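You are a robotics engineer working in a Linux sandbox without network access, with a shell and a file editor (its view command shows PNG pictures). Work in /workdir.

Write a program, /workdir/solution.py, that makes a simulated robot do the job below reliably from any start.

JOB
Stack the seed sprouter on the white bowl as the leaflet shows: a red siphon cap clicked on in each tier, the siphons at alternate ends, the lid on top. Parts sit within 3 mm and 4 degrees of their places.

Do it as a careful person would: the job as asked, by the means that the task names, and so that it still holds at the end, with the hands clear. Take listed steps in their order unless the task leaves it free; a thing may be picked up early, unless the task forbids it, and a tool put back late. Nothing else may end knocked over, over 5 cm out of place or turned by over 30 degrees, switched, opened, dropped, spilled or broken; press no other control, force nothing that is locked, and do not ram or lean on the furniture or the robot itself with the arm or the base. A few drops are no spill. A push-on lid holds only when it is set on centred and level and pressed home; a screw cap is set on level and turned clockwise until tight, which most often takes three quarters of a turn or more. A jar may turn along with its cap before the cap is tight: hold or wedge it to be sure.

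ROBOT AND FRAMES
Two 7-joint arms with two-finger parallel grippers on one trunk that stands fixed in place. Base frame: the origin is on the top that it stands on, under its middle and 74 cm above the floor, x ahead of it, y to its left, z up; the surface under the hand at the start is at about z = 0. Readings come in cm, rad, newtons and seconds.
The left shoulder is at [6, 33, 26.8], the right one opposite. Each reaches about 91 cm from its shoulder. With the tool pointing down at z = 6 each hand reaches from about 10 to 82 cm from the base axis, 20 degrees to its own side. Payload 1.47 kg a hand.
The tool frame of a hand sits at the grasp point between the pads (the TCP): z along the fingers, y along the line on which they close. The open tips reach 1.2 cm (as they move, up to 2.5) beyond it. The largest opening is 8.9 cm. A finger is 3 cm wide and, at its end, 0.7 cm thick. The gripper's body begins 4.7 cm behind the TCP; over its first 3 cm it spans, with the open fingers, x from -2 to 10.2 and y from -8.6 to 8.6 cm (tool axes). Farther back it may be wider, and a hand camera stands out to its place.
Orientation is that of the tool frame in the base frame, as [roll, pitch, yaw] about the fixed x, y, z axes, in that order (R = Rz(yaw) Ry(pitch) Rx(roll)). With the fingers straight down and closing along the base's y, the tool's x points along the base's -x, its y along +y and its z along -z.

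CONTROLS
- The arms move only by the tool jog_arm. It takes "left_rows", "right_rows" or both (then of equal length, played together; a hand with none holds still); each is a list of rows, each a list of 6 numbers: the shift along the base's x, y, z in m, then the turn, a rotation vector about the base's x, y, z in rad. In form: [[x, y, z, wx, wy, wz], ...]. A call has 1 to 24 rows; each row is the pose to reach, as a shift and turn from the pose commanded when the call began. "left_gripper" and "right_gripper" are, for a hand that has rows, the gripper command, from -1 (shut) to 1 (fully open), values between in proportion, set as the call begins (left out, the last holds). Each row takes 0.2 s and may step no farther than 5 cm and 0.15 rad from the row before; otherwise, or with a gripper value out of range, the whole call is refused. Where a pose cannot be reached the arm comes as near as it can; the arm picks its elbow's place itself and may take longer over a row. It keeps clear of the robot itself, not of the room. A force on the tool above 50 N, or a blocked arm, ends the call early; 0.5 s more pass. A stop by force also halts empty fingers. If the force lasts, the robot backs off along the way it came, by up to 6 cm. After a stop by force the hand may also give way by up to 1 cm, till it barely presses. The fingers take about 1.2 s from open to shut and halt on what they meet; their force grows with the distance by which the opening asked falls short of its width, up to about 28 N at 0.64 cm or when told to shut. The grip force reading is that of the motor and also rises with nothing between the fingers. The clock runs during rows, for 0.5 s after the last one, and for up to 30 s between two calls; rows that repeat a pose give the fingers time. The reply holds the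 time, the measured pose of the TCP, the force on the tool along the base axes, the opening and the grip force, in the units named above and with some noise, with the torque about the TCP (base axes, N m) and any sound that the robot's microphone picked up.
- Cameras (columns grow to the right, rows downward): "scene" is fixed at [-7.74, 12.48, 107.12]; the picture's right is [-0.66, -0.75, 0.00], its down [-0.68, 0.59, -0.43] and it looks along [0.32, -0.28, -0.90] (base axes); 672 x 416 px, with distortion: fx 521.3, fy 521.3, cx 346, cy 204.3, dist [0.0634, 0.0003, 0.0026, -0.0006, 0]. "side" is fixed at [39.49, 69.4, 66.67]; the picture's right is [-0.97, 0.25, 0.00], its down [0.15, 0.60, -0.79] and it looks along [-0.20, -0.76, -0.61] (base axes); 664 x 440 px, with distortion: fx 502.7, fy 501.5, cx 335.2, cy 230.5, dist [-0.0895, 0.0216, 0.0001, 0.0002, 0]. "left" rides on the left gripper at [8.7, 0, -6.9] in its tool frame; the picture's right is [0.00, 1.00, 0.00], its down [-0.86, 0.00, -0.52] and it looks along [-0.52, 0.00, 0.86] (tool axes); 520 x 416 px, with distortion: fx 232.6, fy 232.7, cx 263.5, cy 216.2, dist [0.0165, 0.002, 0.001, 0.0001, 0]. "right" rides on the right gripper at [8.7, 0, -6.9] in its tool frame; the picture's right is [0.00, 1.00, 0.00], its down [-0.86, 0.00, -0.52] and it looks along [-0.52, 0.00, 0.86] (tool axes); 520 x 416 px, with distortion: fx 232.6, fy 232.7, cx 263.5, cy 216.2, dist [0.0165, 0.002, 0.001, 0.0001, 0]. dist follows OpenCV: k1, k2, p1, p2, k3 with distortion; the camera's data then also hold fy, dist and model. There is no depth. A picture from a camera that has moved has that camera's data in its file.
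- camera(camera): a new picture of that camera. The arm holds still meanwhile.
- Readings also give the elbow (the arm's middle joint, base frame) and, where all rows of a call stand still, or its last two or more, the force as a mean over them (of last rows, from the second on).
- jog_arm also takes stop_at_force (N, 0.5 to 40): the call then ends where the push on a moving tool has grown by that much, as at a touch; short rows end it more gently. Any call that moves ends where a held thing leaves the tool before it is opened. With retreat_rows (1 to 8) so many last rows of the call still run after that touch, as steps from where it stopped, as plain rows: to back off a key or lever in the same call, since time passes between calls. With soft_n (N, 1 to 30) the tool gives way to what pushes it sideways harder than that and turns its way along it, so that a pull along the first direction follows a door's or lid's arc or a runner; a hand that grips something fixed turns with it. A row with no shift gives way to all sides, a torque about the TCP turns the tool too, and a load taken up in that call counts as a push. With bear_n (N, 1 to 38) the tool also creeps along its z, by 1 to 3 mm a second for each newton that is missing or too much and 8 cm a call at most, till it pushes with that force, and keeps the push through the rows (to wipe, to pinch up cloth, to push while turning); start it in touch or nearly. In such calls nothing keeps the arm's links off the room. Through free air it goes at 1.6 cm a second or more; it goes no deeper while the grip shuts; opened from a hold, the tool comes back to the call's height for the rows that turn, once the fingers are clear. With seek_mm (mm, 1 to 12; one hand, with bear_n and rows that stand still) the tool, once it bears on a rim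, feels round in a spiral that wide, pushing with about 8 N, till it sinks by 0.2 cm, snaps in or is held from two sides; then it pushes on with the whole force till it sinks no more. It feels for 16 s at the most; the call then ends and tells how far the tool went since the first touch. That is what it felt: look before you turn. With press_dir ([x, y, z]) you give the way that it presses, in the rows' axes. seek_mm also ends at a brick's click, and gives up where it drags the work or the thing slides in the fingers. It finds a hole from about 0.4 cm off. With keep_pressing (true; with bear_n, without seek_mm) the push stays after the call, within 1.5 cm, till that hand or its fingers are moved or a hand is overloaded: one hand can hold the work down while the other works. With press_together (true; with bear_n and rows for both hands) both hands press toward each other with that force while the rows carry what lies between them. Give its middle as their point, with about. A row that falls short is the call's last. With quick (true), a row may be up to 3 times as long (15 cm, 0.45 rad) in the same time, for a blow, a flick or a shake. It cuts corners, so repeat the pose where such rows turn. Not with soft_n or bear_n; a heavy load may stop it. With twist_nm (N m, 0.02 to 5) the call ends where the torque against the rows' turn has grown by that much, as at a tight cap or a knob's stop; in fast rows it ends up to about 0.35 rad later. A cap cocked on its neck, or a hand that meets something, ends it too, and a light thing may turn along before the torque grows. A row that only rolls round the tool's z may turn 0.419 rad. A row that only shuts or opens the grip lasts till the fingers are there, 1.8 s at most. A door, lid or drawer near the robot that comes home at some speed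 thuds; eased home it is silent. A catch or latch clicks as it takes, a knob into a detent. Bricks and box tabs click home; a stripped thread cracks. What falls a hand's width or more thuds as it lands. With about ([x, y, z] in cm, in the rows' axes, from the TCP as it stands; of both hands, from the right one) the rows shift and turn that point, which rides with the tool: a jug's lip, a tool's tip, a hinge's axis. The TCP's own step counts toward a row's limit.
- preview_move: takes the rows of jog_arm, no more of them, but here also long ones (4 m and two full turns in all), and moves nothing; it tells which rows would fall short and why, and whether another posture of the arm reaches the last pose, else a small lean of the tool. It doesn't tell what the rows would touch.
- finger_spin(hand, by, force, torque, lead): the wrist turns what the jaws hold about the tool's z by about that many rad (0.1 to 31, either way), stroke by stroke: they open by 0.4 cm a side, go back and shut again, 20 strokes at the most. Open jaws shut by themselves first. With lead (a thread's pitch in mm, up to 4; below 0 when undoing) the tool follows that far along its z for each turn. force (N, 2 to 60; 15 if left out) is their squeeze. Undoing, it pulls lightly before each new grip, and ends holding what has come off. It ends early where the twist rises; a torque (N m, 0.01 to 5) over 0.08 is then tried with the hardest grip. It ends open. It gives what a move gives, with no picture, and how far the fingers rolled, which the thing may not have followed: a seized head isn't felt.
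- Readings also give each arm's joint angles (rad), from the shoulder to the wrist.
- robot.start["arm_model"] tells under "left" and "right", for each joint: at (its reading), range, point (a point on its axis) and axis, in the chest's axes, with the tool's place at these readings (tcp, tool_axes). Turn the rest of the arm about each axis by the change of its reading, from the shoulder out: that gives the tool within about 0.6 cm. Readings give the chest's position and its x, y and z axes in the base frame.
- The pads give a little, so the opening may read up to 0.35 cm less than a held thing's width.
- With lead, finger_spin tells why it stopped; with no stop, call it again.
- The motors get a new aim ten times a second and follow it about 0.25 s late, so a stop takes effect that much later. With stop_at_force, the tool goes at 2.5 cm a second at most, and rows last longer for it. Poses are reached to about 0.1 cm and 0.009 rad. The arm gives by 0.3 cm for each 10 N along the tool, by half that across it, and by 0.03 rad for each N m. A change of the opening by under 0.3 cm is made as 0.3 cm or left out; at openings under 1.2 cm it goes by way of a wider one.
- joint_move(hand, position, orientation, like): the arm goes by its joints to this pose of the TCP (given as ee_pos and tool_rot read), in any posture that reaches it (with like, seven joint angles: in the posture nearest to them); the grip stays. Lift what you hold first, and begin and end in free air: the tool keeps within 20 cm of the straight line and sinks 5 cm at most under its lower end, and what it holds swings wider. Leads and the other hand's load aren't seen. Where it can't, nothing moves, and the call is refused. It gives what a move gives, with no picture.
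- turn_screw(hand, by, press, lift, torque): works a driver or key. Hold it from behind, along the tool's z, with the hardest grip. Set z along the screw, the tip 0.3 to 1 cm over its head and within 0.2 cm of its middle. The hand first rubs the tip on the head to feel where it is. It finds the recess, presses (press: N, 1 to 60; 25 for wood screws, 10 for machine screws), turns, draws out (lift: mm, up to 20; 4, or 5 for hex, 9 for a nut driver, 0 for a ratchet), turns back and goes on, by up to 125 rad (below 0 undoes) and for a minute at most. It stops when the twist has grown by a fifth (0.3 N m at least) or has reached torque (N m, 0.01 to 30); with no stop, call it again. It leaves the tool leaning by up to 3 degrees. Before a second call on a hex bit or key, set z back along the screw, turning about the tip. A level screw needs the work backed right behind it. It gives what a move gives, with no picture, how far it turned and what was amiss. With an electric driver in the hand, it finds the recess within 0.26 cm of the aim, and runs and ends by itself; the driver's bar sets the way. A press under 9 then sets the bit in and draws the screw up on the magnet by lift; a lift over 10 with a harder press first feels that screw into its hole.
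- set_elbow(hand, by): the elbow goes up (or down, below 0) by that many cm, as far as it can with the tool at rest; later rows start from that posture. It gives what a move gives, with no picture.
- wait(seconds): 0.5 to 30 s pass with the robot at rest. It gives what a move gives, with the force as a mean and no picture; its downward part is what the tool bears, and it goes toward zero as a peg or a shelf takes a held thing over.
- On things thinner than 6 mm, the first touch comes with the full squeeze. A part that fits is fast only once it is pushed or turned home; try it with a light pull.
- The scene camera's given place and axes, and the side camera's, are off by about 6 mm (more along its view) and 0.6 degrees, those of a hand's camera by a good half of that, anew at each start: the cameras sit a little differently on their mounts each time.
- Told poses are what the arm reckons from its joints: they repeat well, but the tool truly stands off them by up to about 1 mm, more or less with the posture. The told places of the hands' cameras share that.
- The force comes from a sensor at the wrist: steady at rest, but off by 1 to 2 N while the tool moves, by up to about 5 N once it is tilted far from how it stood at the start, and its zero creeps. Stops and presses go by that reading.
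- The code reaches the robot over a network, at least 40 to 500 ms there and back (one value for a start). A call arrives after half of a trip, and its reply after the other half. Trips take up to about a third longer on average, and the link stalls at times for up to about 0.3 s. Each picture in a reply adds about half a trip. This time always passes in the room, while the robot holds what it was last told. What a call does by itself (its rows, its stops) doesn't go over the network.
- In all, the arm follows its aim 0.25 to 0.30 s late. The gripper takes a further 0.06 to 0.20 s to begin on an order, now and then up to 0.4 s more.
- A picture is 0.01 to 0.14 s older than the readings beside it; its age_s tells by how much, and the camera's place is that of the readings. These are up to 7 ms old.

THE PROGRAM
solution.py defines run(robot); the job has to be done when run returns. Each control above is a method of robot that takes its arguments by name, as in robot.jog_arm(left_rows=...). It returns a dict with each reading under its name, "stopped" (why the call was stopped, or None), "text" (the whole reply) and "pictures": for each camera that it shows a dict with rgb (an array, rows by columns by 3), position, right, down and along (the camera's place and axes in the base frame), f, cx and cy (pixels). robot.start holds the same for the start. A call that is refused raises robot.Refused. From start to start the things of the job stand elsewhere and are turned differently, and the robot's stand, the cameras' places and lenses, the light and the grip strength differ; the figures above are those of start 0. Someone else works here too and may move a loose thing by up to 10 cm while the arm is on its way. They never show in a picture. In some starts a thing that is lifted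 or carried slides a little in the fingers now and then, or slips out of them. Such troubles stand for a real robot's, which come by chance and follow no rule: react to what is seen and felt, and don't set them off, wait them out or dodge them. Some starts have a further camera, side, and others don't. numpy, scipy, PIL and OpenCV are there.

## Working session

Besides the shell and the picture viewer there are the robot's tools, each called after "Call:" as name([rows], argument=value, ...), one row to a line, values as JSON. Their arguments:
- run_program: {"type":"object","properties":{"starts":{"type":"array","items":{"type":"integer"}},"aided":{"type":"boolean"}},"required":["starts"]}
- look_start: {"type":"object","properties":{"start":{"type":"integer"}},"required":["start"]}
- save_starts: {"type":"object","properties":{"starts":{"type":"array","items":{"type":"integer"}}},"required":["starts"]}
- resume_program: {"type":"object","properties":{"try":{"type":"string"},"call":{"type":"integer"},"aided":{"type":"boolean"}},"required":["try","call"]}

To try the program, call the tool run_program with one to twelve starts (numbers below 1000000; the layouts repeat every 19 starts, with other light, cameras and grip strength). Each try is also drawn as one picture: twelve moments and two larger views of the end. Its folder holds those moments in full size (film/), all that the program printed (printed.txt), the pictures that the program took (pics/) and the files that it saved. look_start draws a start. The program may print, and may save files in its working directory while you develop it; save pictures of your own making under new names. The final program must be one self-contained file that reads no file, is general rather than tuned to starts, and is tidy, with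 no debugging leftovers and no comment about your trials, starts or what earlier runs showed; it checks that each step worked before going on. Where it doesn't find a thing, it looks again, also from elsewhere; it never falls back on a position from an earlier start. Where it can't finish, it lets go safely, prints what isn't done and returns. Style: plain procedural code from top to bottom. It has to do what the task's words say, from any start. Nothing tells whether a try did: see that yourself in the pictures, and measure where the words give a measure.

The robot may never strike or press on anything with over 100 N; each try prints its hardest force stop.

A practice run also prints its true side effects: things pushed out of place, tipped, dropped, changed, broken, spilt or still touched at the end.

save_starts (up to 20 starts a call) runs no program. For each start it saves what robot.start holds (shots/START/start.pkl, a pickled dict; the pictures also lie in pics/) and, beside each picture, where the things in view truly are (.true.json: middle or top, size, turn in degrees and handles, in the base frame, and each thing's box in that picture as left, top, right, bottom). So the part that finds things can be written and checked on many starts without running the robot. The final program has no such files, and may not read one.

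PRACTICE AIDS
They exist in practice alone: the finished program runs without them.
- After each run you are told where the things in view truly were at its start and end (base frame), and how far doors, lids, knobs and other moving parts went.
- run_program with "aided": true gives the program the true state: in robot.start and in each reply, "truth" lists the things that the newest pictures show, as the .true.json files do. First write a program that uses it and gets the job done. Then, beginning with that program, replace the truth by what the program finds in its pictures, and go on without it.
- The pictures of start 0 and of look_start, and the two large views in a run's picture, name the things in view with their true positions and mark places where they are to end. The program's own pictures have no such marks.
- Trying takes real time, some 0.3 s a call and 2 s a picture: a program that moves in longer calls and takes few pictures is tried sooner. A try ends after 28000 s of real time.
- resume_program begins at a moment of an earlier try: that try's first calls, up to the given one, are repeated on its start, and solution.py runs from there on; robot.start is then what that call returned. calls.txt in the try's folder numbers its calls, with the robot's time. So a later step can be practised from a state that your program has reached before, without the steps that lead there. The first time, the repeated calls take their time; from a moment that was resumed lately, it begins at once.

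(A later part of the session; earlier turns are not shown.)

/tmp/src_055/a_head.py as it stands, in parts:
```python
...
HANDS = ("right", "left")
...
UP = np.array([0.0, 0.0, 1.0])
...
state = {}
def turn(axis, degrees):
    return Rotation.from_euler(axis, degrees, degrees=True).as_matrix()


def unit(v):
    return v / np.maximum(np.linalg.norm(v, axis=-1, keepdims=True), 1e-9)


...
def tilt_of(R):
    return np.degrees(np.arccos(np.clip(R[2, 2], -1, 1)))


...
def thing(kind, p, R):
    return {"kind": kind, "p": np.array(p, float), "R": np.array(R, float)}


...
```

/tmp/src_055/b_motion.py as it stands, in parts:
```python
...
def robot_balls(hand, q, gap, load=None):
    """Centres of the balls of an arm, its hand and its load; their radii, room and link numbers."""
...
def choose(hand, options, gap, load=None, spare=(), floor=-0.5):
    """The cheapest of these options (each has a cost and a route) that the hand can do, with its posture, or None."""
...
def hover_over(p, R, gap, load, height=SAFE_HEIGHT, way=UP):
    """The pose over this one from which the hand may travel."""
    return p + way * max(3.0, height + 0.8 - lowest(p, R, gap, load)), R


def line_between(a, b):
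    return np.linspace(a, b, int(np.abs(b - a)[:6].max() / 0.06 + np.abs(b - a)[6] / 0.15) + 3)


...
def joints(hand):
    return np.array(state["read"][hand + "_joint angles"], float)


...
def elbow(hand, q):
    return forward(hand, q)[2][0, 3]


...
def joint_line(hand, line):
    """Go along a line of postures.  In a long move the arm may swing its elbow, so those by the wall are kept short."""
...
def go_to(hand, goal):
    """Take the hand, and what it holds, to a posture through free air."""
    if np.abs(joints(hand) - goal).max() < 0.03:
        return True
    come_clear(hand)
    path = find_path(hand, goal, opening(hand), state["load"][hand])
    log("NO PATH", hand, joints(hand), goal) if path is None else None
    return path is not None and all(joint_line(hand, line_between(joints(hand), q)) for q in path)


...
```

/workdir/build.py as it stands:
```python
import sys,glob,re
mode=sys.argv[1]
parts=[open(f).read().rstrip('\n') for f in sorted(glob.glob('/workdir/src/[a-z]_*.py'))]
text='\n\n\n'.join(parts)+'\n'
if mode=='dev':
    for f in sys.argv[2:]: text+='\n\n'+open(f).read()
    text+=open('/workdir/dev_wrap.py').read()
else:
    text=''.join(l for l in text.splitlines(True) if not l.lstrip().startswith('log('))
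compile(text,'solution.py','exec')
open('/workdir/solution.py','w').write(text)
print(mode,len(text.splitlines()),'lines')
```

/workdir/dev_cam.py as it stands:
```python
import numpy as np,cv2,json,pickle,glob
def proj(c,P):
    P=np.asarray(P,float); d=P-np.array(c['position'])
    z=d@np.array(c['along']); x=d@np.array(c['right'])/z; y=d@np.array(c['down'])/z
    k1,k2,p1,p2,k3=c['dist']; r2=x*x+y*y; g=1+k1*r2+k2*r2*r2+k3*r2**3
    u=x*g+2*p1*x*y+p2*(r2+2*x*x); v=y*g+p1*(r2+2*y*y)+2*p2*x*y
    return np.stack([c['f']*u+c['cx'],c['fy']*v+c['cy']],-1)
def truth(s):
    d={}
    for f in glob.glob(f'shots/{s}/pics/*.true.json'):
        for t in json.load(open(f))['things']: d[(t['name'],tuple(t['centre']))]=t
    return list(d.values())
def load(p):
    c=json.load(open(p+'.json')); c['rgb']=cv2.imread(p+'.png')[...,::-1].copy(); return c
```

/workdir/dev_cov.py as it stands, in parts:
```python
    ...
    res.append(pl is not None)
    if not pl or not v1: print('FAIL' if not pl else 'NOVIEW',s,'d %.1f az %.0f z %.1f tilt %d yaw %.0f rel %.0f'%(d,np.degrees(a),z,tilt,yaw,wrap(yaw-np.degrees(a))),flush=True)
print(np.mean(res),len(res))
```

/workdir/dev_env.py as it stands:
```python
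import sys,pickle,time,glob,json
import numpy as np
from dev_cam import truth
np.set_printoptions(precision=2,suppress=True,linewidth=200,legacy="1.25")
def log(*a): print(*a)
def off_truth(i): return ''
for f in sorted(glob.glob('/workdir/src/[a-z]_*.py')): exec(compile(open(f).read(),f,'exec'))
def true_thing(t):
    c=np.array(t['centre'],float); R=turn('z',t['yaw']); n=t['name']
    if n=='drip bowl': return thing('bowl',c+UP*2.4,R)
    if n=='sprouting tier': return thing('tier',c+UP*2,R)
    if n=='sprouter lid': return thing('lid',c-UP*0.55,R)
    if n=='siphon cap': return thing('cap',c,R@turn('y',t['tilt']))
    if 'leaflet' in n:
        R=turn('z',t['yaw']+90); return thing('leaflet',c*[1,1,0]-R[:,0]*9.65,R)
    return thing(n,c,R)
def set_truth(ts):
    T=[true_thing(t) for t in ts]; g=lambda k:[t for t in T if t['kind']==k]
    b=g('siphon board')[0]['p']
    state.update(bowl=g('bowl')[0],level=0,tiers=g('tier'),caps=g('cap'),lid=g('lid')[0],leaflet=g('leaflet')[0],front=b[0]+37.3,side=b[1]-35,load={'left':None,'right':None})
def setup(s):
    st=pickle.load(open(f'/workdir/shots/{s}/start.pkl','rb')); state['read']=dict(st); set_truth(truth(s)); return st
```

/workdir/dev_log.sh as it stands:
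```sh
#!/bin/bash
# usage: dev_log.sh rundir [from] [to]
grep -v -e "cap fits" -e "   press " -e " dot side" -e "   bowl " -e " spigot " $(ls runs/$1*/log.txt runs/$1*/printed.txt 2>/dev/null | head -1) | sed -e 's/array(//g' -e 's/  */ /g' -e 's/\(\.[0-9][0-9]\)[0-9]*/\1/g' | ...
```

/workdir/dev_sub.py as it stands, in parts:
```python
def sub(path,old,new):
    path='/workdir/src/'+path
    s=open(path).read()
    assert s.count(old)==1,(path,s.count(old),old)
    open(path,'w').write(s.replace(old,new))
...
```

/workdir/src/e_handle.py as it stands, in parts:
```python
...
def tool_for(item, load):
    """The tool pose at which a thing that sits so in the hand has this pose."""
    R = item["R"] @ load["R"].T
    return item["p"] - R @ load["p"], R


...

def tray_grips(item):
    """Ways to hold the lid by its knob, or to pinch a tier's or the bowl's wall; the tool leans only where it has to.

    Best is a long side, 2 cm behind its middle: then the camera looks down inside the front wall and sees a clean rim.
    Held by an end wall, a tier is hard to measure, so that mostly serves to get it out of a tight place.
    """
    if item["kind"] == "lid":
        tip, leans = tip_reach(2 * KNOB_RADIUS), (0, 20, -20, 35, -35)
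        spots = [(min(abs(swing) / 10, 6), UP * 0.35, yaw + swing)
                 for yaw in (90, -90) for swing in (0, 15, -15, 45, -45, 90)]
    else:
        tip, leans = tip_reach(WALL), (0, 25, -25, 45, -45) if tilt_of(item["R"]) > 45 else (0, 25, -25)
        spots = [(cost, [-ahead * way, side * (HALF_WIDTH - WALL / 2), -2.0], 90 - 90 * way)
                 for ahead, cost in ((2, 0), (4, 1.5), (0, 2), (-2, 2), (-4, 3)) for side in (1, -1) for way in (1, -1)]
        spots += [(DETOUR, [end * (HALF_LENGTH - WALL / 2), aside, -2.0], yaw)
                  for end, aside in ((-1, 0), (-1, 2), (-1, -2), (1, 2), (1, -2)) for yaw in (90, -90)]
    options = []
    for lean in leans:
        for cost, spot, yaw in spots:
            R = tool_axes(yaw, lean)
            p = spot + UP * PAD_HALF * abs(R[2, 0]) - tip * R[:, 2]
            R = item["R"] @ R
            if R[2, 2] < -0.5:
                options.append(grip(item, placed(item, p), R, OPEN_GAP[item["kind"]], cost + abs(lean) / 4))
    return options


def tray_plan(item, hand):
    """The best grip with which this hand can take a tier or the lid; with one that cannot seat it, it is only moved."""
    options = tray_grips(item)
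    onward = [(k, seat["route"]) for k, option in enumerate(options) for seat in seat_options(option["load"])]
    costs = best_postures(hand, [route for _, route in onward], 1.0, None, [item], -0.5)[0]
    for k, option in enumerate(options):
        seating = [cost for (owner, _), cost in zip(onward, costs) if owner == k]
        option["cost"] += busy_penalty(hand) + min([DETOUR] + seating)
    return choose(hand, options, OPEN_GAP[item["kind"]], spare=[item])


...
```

```bash
cd /workdir && for s in 27 29 30; do echo "== $s"; W=170 ./dev_log.sh 057_start$s | sed -n '/FAULT/,$p' | grep -e FAULT -e fallen -e "NO PATH" -e REFUSED -e UNSETT -e "STEP stack_tier [1-9]" -e " grip " -e LEANT -e shut| head -22; done; sed -n '598,604p;982,988p' runs/057_start30/calls.txt | cut -c1-260
```

```text
== 27
[211 391s] FAULT drop [-9.73 0.76 0. ] level 2
[242 446s] STEP stack_tier 1 level 2
[275 499s] fallen 4 ([13.23, 15.53, 8.19]), 143.64, 'tilt', 66.98, 'found', 0.98, 0.03, [14.73, 14.46, 7.41]))
[275 499s] fallen grip None
[287 523s] grip None
[317 576s] STEP stack_tier 2 level 2
[350 628s] fallen 4 ([13.27, 15.51, 8.21]), 143.69, 'tilt', 66.81, 'found', 0.93, 0.05, [14.77, 14.44, 7.42]))
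[350 628s] fallen grip None
[363 651s] grip None
[393 705s] STEP stack_tier 3 level 2
[426 757s] fallen 4 ([13.24, 15.53, 8.11]), 143.47, 'tilt', 67.07, 'found', 0.98, 0.03, [14.74, 14.47, 7.33]))
[426 757s] fallen grip None
[438 782s] grip None
[495 883s] STEP stack_tier 4 level 2
[512 912s] fallen 4 ([47.05, 21.86, 8.75]), 160.98, 'tilt', 94.34, 'found', 0.18, 1.12, [45.07, 22.03, 8.9 ]))
[524 929s] grip None
[551 972s] STEP stack_tier 5 level 2
[584 1027s] fallen 4 ([13.24, 15.52, 8.14]), 143.96, 'tilt', 66.92, 'found', 0.98, 0.03, [14.75, 14.45, 7.36]))
[584 1027s] fallen grip None
[596 1051s] grip None
[626 1104s] STEP stack_tier 6 level 2
[659 1154s] fallen 4 ([13.28, 15.52, 8.24]), 143.95, 'tilt', 66.76, 'found', 0.94, 0.04, [14.77, 14.45, 7.45]))
== 29
[212 291s] FAULT drop [-2.57 -7.41 0. ] level 2
[227 310s] STEP stack_tier 1 level 2
[242 327s] fallen 4 ([38.82, 5.12, 6.33]), -87.31, 'tilt', 35.59, 'found', 0.79, 0.03, [39.98, 5.18, 4.7 ]))
[242 327s] fallen grip ('right', 15.77, [-2. , 7.36, 0.45]), [-0.71, -0.04, 1. ]), [ 1.33, 0.21, -0.2 , 2.16, -0.89, 0.67, 1.79]))
[257 355s] shut 0.0 [0.3 0. 0.4] [-1.98 7.36 0.54]
[278 384s] STEP stack_tier 2 level 2
[291 399s] fallen 4 ([36.87, 4.98, 3.28]), 92.21, 'tilt', 0.36, 'found', 0.98, 0.02, [36.88, 4.99, 1.28]))
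[297 408s] grip None
[318 434s] STEP stack_tier 3 level 2
[331 449s] fallen 4 ([36.9 , 4.97, 3.33]), 92.18, 'tilt', 0.40, 'found', 0.99, 0.02, [36.91, 4.98, 1.33]))
[337 458s] grip None
[381 517s] STEP stack_tier 4 level 2
[394 532s] fallen 4 ([36.91, 5. , 3.31]), 92.15, 'tilt', 0.41, 'found', 0.98, 0.02, [36.92, 5. , 1.31]))
[400 541s] grip None
[421 567s] STEP stack_tier 5 level 2
[434 582s] fallen 4 ([36.89, 4.99, 3.28]), 92.28, 'tilt', 0.21, 'found', 0.99, 0.02, [36.9 , 4.98, 1.28]))
[440 591s] grip None
[461 617s] STEP stack_tier 6 level 2
[474 632s] fallen 4 ([36.9 , 5. , 3.34]), -87.78, 'tilt', 0.54, 'found', 0.98, 0.02, [36.92, 5.01, 1.34]))
[480 641s] grip None
[501 667s] STEP stack_tier 7 level 2
[514 682s] fallen 4 ([36.89, 5.02, 3.31]), -87.70, 'tilt', 0.32, 'found', 0.98, 0.02, [36.9 , 5.01, 1.31]))
== 30
[230 293s] FAULT drop [-1.42 -8.05 0. ] level 2
[264 332s] STEP stack_tier 1 level 2
[309 389s] fallen 4 ([15.85, 13.15, 5.96]), -98.44, 'tilt', 65.66, 'found', 1.0, 0.05, [17.65, 12.89, 5.14]))
[309 389s] fallen grip None
[325 410s] grip None
[358 452s] STEP stack_tier 2 level 2
[399 502s] fallen 4 ([15.81, 13.17, 6.01]), -98.46, 'tilt', 65.45, 'found', 0.99, 0.05, [17.61, 12.9 , 5.18]))
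[399 502s] fallen grip None
[418 526s] grip None
[453 569s] STEP stack_tier 3 level 2
[494 617s] fallen 4 ([15.82, 13.15, 5.94]), -98.39, 'tilt', 66.13, 'found', 0.99, 0.06, [17.63, 12.89, 5.13]))
[494 617s] fallen grip None
[513 642s] grip None
[572 716s] STEP stack_tier 4 level 2
[595 741s] fallen 4 ([15.8 , 13.17, 6.01]), -98.58, 'tilt', 65.62, 'found', 0.98, 0.05, [17.6 , 12.9 , 5.18]))
[595 741s] fallen grip None
[601 751s] LEANT the right forearm leant on something, up to 8 N
[611 764s] grip None
[644 805s] STEP stack_tier 5 level 2
[689 862s] fallen 4 ([15.84, 13.16, 5.92]), -98.41, 'tilt', 65.92, 'found', 1.0, 0.05, [17.65, 12.89, 5.11]))
[689 862s] fallen grip None
[708 885s] grip None
598 748.9 s joint_move
599 750.0 s joint_move
600 751.1 s joint_move
601 753.0 s joint_move
602 754.0 s joint_move
603 755.2 s joint_move
604 756.4 s joint_move
982 1227.6 s joint_move
983 1228.7 s joint_move
984 1229.7 s joint_move
985 1230.8 s joint_move
986 1232.6 s joint_move
987 1233.8 s joint_move
988 1235.0 s joint_move
```

View /workdir/runs/057_start29/film.png

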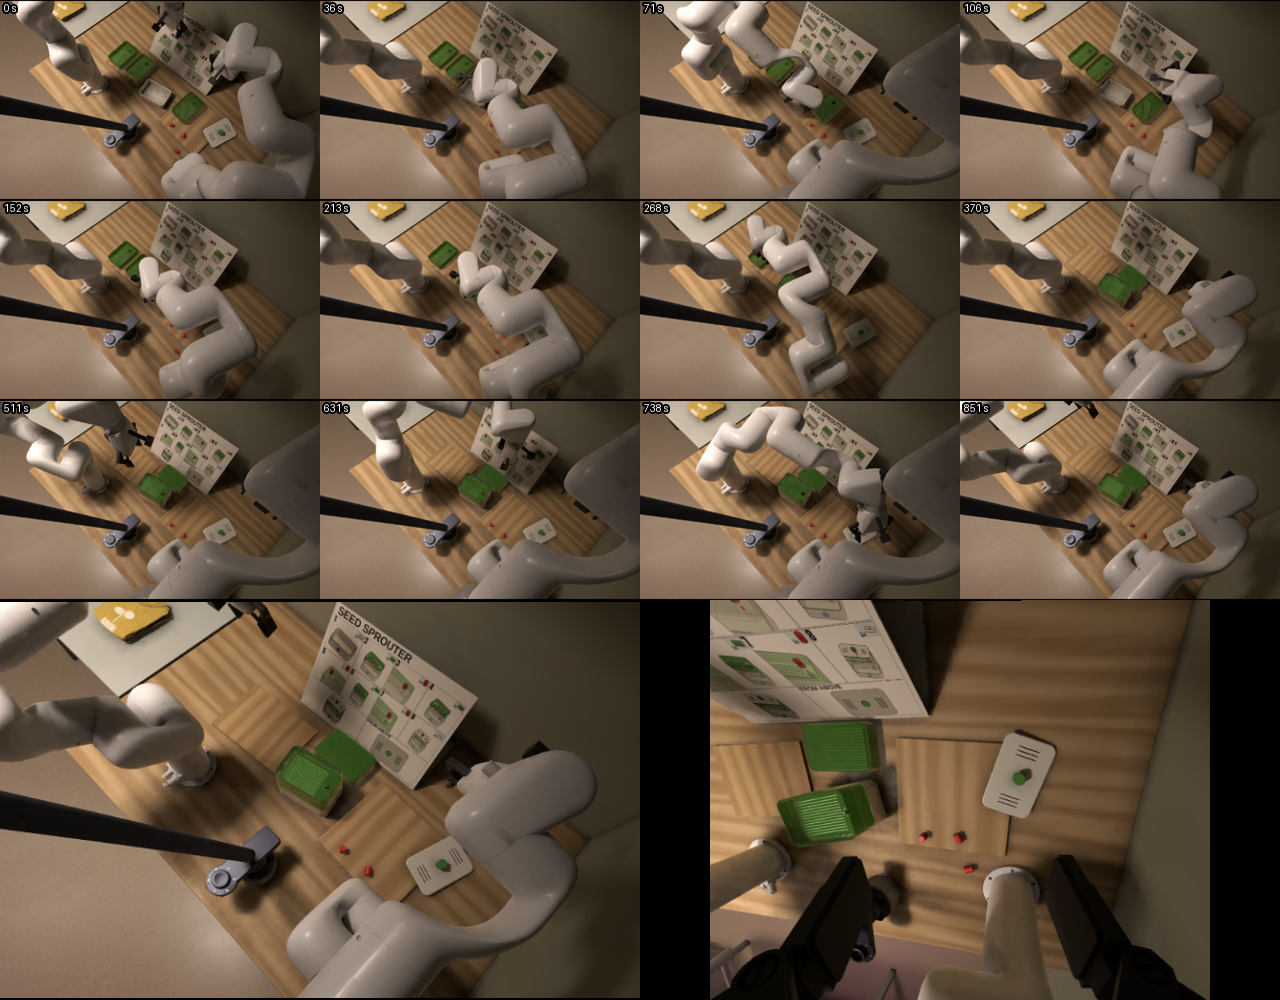

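```bash
cd /workdir && cat > /tmp/t4.py <<'E'
from dev_env import *
tape=pickle.load(open('runs/057_start30/tape.pkl','rb'))
import re
print([l for l in open('runs/057_start30/log.txt') if 'survey' in l][-1][-60:])
state['read']={}
for rng in (range(594,606),range(980,989)):
  for n in rng:
    name,kw,r=tape[n]
    if isinstance(r,str): print(n,name,r[:80]); continue
    if name!='joint_move': print(n,name); continue
    h=kw['hand']; q=np.array(r[h+'_joint angles']); C,rad,_,links=robot_balls(h,q,8.9)
    k=(C[0,:,1]-rad).argmin()
    print(n,h,'like',np.array(kw['like']),'got-like %.2f'%np.abs(q-kw['like']).max(),'tcp',np.array(r[h+'_ee_pos']),'min y %.1f link %d'%((C[0,k,1]-rad[k]),links[k]),C[0,k],'max x %.1f'%(C[0,:,0]+rad).max(),'top z %.1f'%(C[0,:,2]+rad).max(),r['stopped'])
  print()
E
PYTHONPATH=.:$PYTHONPATH python /tmp/t4.py; W=200 ./dev_log.sh 057_start30 595 612
```

```text
1.34, -21.4 ,   1.5 ])] bowl [25.81  9.72  4.81] -47.5 67.0

594 wait
595 camera
596 right like [ 0.57 -0.01  0.07  2.29  0.14  1.12 -0.13] got-like 0.23 tcp [34.08 -8.82 13.86] min y -40.9 link 3 [ 14.49 -36.08  56.14] max x 46.3 top z 62.6 None
597 right like [ 0.26 -0.01  0.03  2.36  0.17  1.28 -0.06] got-like 0.35 tcp [ 33.58 -20.9   12.33] min y -43.6 link 3 [ 12.95 -38.84  56.13] max x 51.8 top z 62.6 None
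598 right like [ 0.   -0.01  0.    2.42  0.2   1.42  0.  ] got-like 0.45 tcp [ 30.09 -28.33  12.22] min y -45.4 link 3 [ 10.95 -40.64  56.12] max x 51.9 top z 62.6 None
599 right like [ 0.32 -0.29 -0.32  2.42  0.2   1.42  0.  ] got-like 0.01 tcp [ 32.99 -27.35  19.43] min y -48.0 link 3 [ 14.07 -43.2   57.89] max x 48.9 top z 63.2 None
600 right like [ 0.21 -0.51 -0.21  2.42  0.2   1.42  0.  ] got-like 0.00 tcp [ 33.98 -27.44  25.73] min y -48.6 link 3 [  6.79 -43.77  58.7 ] max x 46.7 top z 64.2 None
601 right like [ 0.11 -0.73 -0.11  2.42  0.2   1.42  0.  ] got-like 0.01 tcp [ 33.69 -28.    31.95] min y -47.7 link 3 [ -0.47 -42.94  58.38] max x 44.8 top z 63.7 None
602 right like [ 0.   -0.95  0.    2.42  0.2   1.42  0.  ] got-like 0.01 tcp [ 31.99 -28.42  37.72] min y -45.4 link 3 [-14.74 -40.56  48.13] max x 41.0 top z 68.6 None
603 right like [ 0.   -0.82  0.    2.06  0.1   1.71  0.  ] got-like 0.00 tcp [ 30.12 -30.44  46.5 ] min y -45.3 link 3 [-11.87 -40.54  50.59] max x 39.7 top z 78.1 None
604 right like [ 0.  -0.7  0.   1.7  0.   2.   0. ] got-like 0.01 tcp [ 26.82 -33.05  54.25] min y -45.1 link 3 [ -6.54 -40.3   63.34] max x 36.9 top z 86.2 None
605 left like [ 0.68 -0.76 -0.06  2.88  0.17  1.11 -2.06] got-like 0.02 tcp [21.91 16.67 15.45] min y 9.5 link 7 [26.38 10.89 20.21] max x 31.4 top z 58.8 None

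980 right like [ 0.56 -0.01  0.08  2.3   0.14  1.12 -0.13] got-like 0.23 tcp [34.08 -8.84 13.87] min y -40.8 link 3 [ 14.55 -36.01  56.13] max x 46.4 top z 62.6 None
981 right like [ 0.26 -0.01  0.04  2.36  0.17  1.28 -0.06] got-like 0.34 tcp [ 33.55 -20.88  12.35] min y -43.7 link 3 [ 12.88 -38.88  56.13] max x 51.8 top z 62.6 None
982 right like [ 0.   -0.01  0.    2.42  0.2   1.42  0.  ] got-like 0.44 tcp [ 30.11 -28.34  12.28] min y -45.4 link 3 [ 11.01 -40.61  56.11] max x 51.9 top z 62.6 None
983 right like [ 0.31 -0.29 -0.31  2.42  0.2   1.42  0.  ] got-like 0.02 tcp [ 32.99 -27.37  19.45] min y -48.0 link 3 [ 14.14 -43.2   57.91] max x 48.9 top z 63.2 None
984 right like [ 0.21 -0.51 -0.21  2.42  0.2   1.42  0.  ] got-like 0.00 tcp [ 33.99 -27.47  25.76] min y -48.5 link 3 [  6.89 -43.75  58.75] max x 46.8 top z 64.2 None
985 right like [ 0.1  -0.73 -0.1   2.42  0.2   1.42  0.  ] got-like 0.01 tcp [ 33.58 -27.89  32.02] min y -47.6 link 3 [ -0.61 -42.76  58.39] max x 44.7 top z 63.6 None
986 right like [ 0.   -0.95  0.    2.42  0.2   1.42  0.  ] got-like 0.01 tcp [ 32.04 -28.39  37.71] min y -45.4 link 3 [-14.63 -40.62  48.22] max x 41.0 top z 68.6 None
987 right like [ 0.   -0.81 -0.    2.03  0.09  1.73  0.  ] got-like 0.00 tcp [ 29.93 -30.69  47.12] min y -45.4 link 3 [ -7.17 -40.56  60.62] max x 39.4 top z 78.8 None
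988 right like [ 0.  -0.7  0.   1.7  0.   2.   0. ] got-like 0.01 tcp [ 26.8  -33.04  54.27] min y -45.1 link 3 [ -6.6  -40.32  63.31] max x 36.8 top z 86.3 None

[595 741s] fallen 4 ([15.8 , 13.17, 6.01]), -98.58, 'tilt', 65.62, 'found', 0.98, 0.05, [17.6 , 12.9 , 5.18]))
[595 741s] fallen grip None
[601 751s] LEANT the right forearm leant on something, up to 8 N
[607 761s] tier [15.83 13.23 6.02] -98.65 tilt 65.77 shift [0.02 0.06 0.01] found 0.63 0.07 
[611 764s] tier [15.69 13.25 5.78] -98.31 tilt 66.7 shift [-0.14 0.01 -0.25] found 0.66 0.07 
[611 764s] grip None
```

```bash
cd /workdir && grep -l LEANT runs/*/log.txt runs/*/printed.txt 2>/dev/null | sed 's/runs.//;s/\/.*//' | sort -u | tr '\n' ' '; echo; cat > /tmp/t4.py <<'E'
from dev_env import *
import re,os
n_all=0; ev=[]
for d in sorted(glob.glob('runs/0[3-5]*_start*')):
    if not os.path.exists(d+'/tape.pkl'): continue
    tape=pickle.load(open(d+'/tape.pkl','rb')); n_all+=1
    for n,(name,kw,r) in enumerate(tape):
        if name!='joint_move' or isinstance(r,str) or r['stopped']: continue
        h=kw['hand']; q=np.array(r[h+'_joint angles']); dev=np.abs(q-kw['like']).max()
        if dev>0.12:
            e=np.linalg.norm(elbow(h,q)-elbow(h,np.array(kw['like'])))
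            ev.append((d[5:],n,h,dev,kw['like'][1],e))
print(n_all,'tries',len(ev),'events in',len({e[0] for e in ev}),'tries; right:',sum(e[2]=='right' for e in ev))
print('q2',np.percentile([abs(e[4]) for e in ev],[50,90,100]),'dev',np.percentile([e[3] for e in ev],[50,90,100]),'elbow',np.percentile([e[5] for e in ev],[50,90,100]))
for e in sorted(ev,key=lambda e:-e[3])[:12]: print(e[0],e[1],e[2],'%.2f q2 %.2f elbow %.1f'%e[3:])
E
PYTHONPATH=.:$PYTHONPATH python /tmp/t4.py; cat dev_wrap.py | head -70
```

```text
019_start11 019_start8 030_start150 057_start30 
235 tries 971 events in 220 tries; right: 624
q2 [0.04 0.1  1.04] dev [0.17 0.26 0.98] elbow [ 0.24  0.41 11.58]
038_start231 150 right 0.98 q2 -0.01 elbow 0.4
033_start169 194 right 0.65 q2 0.01 elbow 0.2
030_start149 382 right 0.61 q2 0.01 elbow 0.3
057_start29 362 left 0.59 q2 0.02 elbow 0.3
057_start29 545 left 0.59 q2 0.02 elbow 0.3
039_start243 301 left 0.49 q2 -1.02 elbow 11.2
030_start147 4 right 0.48 q2 -1.04 elbow 11.6
057_start30 598 right 0.45 q2 -0.01 elbow 0.1
057_start30 982 right 0.44 q2 -0.01 elbow 0.1
038_start230 120 right 0.43 q2 0.02 elbow 0.2
040_start1003 330 left 0.42 q2 -1.03 elbow 9.8
030_start148 289 left 0.42 q2 -1.02 elbow 9.8

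# ---- development harness (not part of the final program)
import pickle as _pickle, time as _time, traceback as _tb
np.set_printoptions(precision=2, suppress=True, linewidth=220, legacy="1.25")
_LOG = open('log.txt', 'w')
class _Rec:
    def __init__(self, robot):
        self._r = robot; self.start = robot.start; self.Refused = robot.Refused; self.tape = []; self.truth = robot.start.get('truth')
        self._keep('start', {}, robot.start)
    def _keep(self, name, kw, reply):
        r = {k: v for k, v in reply.items() if k != 'pictures'}
        r['pictures'] = {c: {k: (v if k != 'rgb' else int(v.astype(np.int64).sum())) for k, v in p.items()} for c, p in (reply.get('pictures') or {}).items()}
        self.tape.append((name, kw, r))
    def __getattr__(self, name):
        f = getattr(self._r, name)
        def g(**kw):
            try: reply = f(**kw)
            except self.Refused as e:
                self.tape.append((name, kw, str(e))); raise
            self._keep(name, kw, reply)
            if name == 'camera': self.truth = reply.get('truth')
            if reply.get('stopped') and 'stop_at_force' not in kw: log('   STOPPED', name, reply['stopped'])
            for l in reply.get('text', '').split('\n'):
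                if 'leant' in l: log('   LEANT', l); print('LEANT', len(self.tape) - 1, l)
            if 'heard' in reply.get('text', ''): log('   HEARD', [l for l in reply['text'].split('\n') if 'heard' in l], reply.get('heard'))
            return reply
        return g
def log(*a):
    r = state.get('robot')
    print('[%d %.0fs]' % (len(r.tape) - 1, state['read'].get('clock', 0)) if hasattr(r, 'tape') else '', *[round(float(x), 2) if isinstance(x, (float, np.floating)) else x for x in a], flush=True, file=_LOG)
def off_truth(item):
    t = getattr(state['robot'], 'truth', None)
    if not t: return ''
    name, dz = {'bowl': ('drip bowl', 2.4), 'tier': ('sprouting tier', 2), 'lid': ('sprouter lid', -0.55), 'cap': ('siphon cap', 0)}[item['kind']]
    mid = item['p'] - item['R'][:, 2] * dz
    c = [x for x in t if x['name'] == name]
    if not c: return ''
    x = min(c, key=lambda x: np.linalg.norm(mid - x['centre']))
    return 'ERR %s yaw %.0f tilt %s' % (mid - x['centre'], wrap(yaw_of(item['R']) - x['yaw']) if item['kind'] != 'cap' else 0, x['tilt'])
_run = run
def run(robot):
    rec = _Rec(robot); t0 = _time.process_time()
    try:
        import signal as _sg
        def _late(*a): raise TimeoutError('dev watchdog')
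        _sg.signal(_sg.SIGPROF, _late); _sg.setitimer(_sg.ITIMER_PROF, 400)
    except Exception as e: print('no watchdog', e)
    try: _run(rec)
    except Exception: print(_tb.format_exc())
    finally:
        print('cpu', round(_time.process_time() - t0, 1))
        if getattr(robot, 'replaying', 0) is not True: _pickle.dump(rec.tape, open('tape.pkl', 'wb'))
```

```bash
cd /workdir && cat > /tmp/t4.py <<'E'
from dev_env import *
import re,os
res=[]
for d in sorted(glob.glob('runs/0[3-5]*_start*')):
    if not (os.path.exists(d+'/tape.pkl') and os.path.exists(d+'/log.txt')): continue
    L=[l for l in open(d+'/log.txt') if '] survey' in l]
    if not L: continue
    side=float(L[-1].split()[-2]); n0=int(L[0].split()[0][1:])
    tape=pickle.load(open(d+'/tape.pkl','rb')); prev=None; best=(99,)
    for n,(name,kw,r) in enumerate(tape):
        if isinstance(r,str) or 'right_joint angles' not in r: continue
        q=np.array(r['right_joint angles'])
        if prev is not None and np.abs(q-prev).max()>0.02 and n>n0:
            C,rad,_,links=robot_balls('right',np.linspace(prev,q,6),8.9); y=C[...,1]-rad
            if y.min()-side<best[0]: best=(y.min()-side,d[5:],n,name,links[y.min(0).argmin()],prev,q,np.array(kw.get('like',0)))
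        prev=q
    res.append(best)
res.sort(key=lambda b:b[0]); print(len(res),np.percentile([b[0] for b in res],[0,5,10,25,50]))
for b in res[:10]: print('%.1f'%b[0],*b[1:5],*[x[:4] if x.ndim else '' for x in b[5:]])
E
PYTHONPATH=.:$PYTHONPATH python /tmp/t4.py; grep -h LEANT runs/030_start150/log.txt
```

```text
235 [-1.08  0.8   1.13  1.57  2.35]
-1.1 057_start30 600 joint_move 3 [ 0.33 -0.29 -0.32  2.42] [ 0.21 -0.51 -0.21  2.42] [ 0.21 -0.51 -0.21  2.42]
-0.7 051_start8 323 joint_move 3 [ 0.27 -0.28 -0.27  2.42] [ 0.18 -0.51 -0.18  2.42] [ 0.19 -0.5  -0.19  2.42]
0.5 040_start1006 420 jog_arm 2 [ 1.35 -0.4   0.    2.92] [ 1.35 -0.52  0.01  2.88] 
0.5 053_start29 472 jog_arm 3 [ 0.94 -0.57  0.05  2.86] [ 0.95 -0.61  0.04  2.83] 
0.5 032_start179 594 joint_move 7 [-0.07 -0.8   0.07  1.92] [-0.14 -0.9   0.14  2.14] [-0.15 -0.9   0.15  2.14]
0.5 051_start11 406 joint_move 3 [ 0.2  -0.28 -0.19  2.42] [ 0.1  -0.5  -0.09  2.42] [ 0.1  -0.5  -0.1   2.42]
0.7 054_start8 129 joint_move 7 [-0.32 -0.58  0.27  2.18] [-0.5  -0.69  0.3   2.22] [-0.52 -0.69  0.31  2.22]
0.7 044_start5024 57 joint_move 7 [-0.23 -0.5   0.31  2.15] [-0.41 -0.59  0.28  2.13] [-0.41 -0.59  0.29  2.13]
0.7 049_start8 56 joint_move 7 [-0.22 -0.5   0.32  2.15] [-0.4  -0.59  0.28  2.13] [-0.41 -0.59  0.29  2.12]
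0.7 055_start8 60 joint_move 7 [-0.23 -0.51  0.32  2.15] [-0.41 -0.59  0.28  2.13] [-0.41 -0.59  0.29  2.13]
[363 477s]    LEANT the left forearm leant on something, up to 44 N
[364 479s]    LEANT the left forearm leant on something, up to 7 N
[365 480s]    LEANT the left forearm leant on something, up to 6 N
```

```bash
cd /workdir && cat > /tmp/e.py <<'E'
from dev_sub import sub
sub('b_motion.py','''    return path is not None and all(joint_line(hand, line_between(joints(hand), q)) for q in path)''','''    return path is not None and all(joint_line(hand, line_between(a, b)) for a, b in zip([joints(hand)] + path, path))''')
E
PYTHONPATH=.:$PYTHONPATH python /tmp/e.py; cat > /tmp/t5.py <<'E'
from dev_env import *
import dev_env; dev_env.log=lambda *a:None
src=open('src/e_handle.py').read()
a=src.index('def tray_grips'); b=src.index('def tray_plan')
def mk(rim,mid):
    z=unit(np.array(rim)-mid); return z
def tier_from(rim,mid,yaw):
    z=unit(np.array(rim,float)-mid); h=np.array([np.cos(np.radians(yaw)),np.sin(np.radians(yaw)),0])
    x=unit(h-UP*(h@z)/z[2]); return thing('tier',rim,np.c_[x,np.cross(z,x),z])
cases=[(27%19,[13.23,15.53,8.19],[14.73,14.46,7.41],143.6),(30%19,[15.85,13.15,5.96],[17.65,12.89,5.14],-98.4)]
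for leans in ('45, -45','45, -45, 55, -55','45, -45, 55, -55, 62, -62'):
    exec(src[a:b].replace('45, -45',leans),dev_env.__dict__)
    for s,rim,mid,yaw in cases:
        setup(s); t=tier_from(rim,mid,yaw)
        places=[{**x,'p':x['p']-UP*4} for x in state['tiers']]
        state.update(level=2,tiers=[t],failed=[],unreached={h:[] for h in HANDS},places=places)
        plans=[choose(h,dev_env.tray_grips(t),2.5) for h in HANDS]
        out=[]
        for p in plans:
            if not p: out.append(None); continue
            opts=[]
            state['tiers']=[]
            for pl in places:
                for y in range(0,360,30):
                    P,R=tool_for(thing('tier',pl['p']+UP*4,pl['R']@turn('z',y)),p['load']); opts.append({'cost':0,'route':[(P,R),hover_over(P,R,0.28,p['load'])]})
            back=choose(p['hand'],opts,0.28,p['load']); state['tiers']=[t]
            out.append((p['hand'],round(p['cost'],1),p['load']['p'],'abs %.0f'%(180-tilt_of(p['route'][0][1])),'rel %.0f'%(180-tilt_of(p['load']['R'])),'back',back and round(back['cost'],1)))
        print(leans,s,'%.0f'%tilt_of(t['R']),out)
E
PYTHONPATH=.:$PYTHONPATH python /tmp/t5.py
```

```text
45, -45 8 67 [None, None]
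45, -45 11 66 [None, None]
45, -45, 55, -55 8 67 [None, None]
45, -45, 55, -55 11 66 [None, None]
45, -45, 55, -55, 62, -62 8 67 [('right', 19.3, array([-1.54, -4.86,  3.9 ]), 'abs 5', 'rel 62', 'back', None), None]
45, -45, 55, -55, 62, -62 11 66 [None, None]
```

```bash
cd /workdir && python build.py final && awk 'length>120' solution.py; python /tmp/u.py; grep -n "truth\|open(" solution.py; cp solution.py /tmp/final_058_untested.py; cp -r src /tmp/src_058; python build.py dev
```

```text
final 2146 lines
unused globals {'run'}
contour shadows {'facing'}
fit_cap shadows {'leaning'}
dot_votes shadows {'facing'}
cap_eyes shadows {'facing'}
dev 2234 lines
```

```bash
cd /workdir && sed -i 's/\bfacing(views/looking_into(views/g; s/\bleaning(item)/is_leaning(item)/g; s/\bleaning(tier)/is_leaning(tier)/g' src/*.py && python build.py final && awk 'length>120' solution.py; python /tmp/u.py; grep -n "looking_into\|is_leaning" solution.py
```

```text
final 2146 lines
unused globals {'run'}
903:def looking_into(views, item):
932:            if len(looking_into(views, guess)) > 1:
934:    fits = [fit(looking_into(views, guess), guess, (2, 2, 1, 0.2, 0.2, 0.2), (16, 10, 6, 3, 2, 2))
1103:def is_leaning(item):
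1299:        votes = sum(spigot_votes(view, seen) for view in looking_into(views, seen))
1301:    return is_leaning(tier)
1399:    load, way = in_tool(p, R, item), R[:, 2] / R[2, 2] if is_leaning(item) else UP - cramped * R[:, 2] * [1, 1, 0]
```

```bash
cd /workdir && rm -rf /tmp/src_058 && cp -r src /tmp/src_058 && python build.py dev && cat dev_sum.py dev_audit.py | head -70
```

```text
dev 2234 lines
import sys,glob,re
for d in sorted(glob.glob('/workdir/runs/%s*'%sys.argv[1])):
    out=[]
    try: L=open(d+'/log.txt').read().splitlines()
    except OSError: continue
    for l in L:
        if re.search(r'STEP \w+ [1-9]|STOPPED|LEANT|REFUSED|NO PATH|OFF POSTURE',l): out.append(re.sub(r'\s+',' ',l)[:90])
    print(d.split('/')[-1],'; '.join(out))
import re,glob,sys,pickle,numpy as np
for pat in sys.argv[1:]:
  for d in sorted(glob.glob(f'runs/{pat}*')):
    try: L=open(d+'/log.txt').read().split('\n'); tape=pickle.load(open(d+'/tape.pkl','rb'))
    except Exception: continue
    for l in L:
        m=re.search(r'\] +stack \[(.*?)\] (\S+) shift \[(.*?)\] found (\S+)',l)
        if m:
            s=np.array(m.group(3).split(),float)
            if np.linalg.norm(s)>0.25 or float(m.group(4))<0.8: print(d[5:],l[:130])
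        if re.search('NO PATH|REFUSED|UNSETTLED|LEANT|grip None|plan None',l): print(d[5:],l[:130])
    for n,(name,kw,r) in enumerate(tape):
        if isinstance(r,str): continue
        if name=='joint_move':
            f=np.linalg.norm(r[kw['hand']+'_contact_force'])
            if f>4.5: print(d[5:],n,'force',round(f,1),r[kw['hand']+'_ee_pos'],r[kw['hand']+'_finger_gap'])
```

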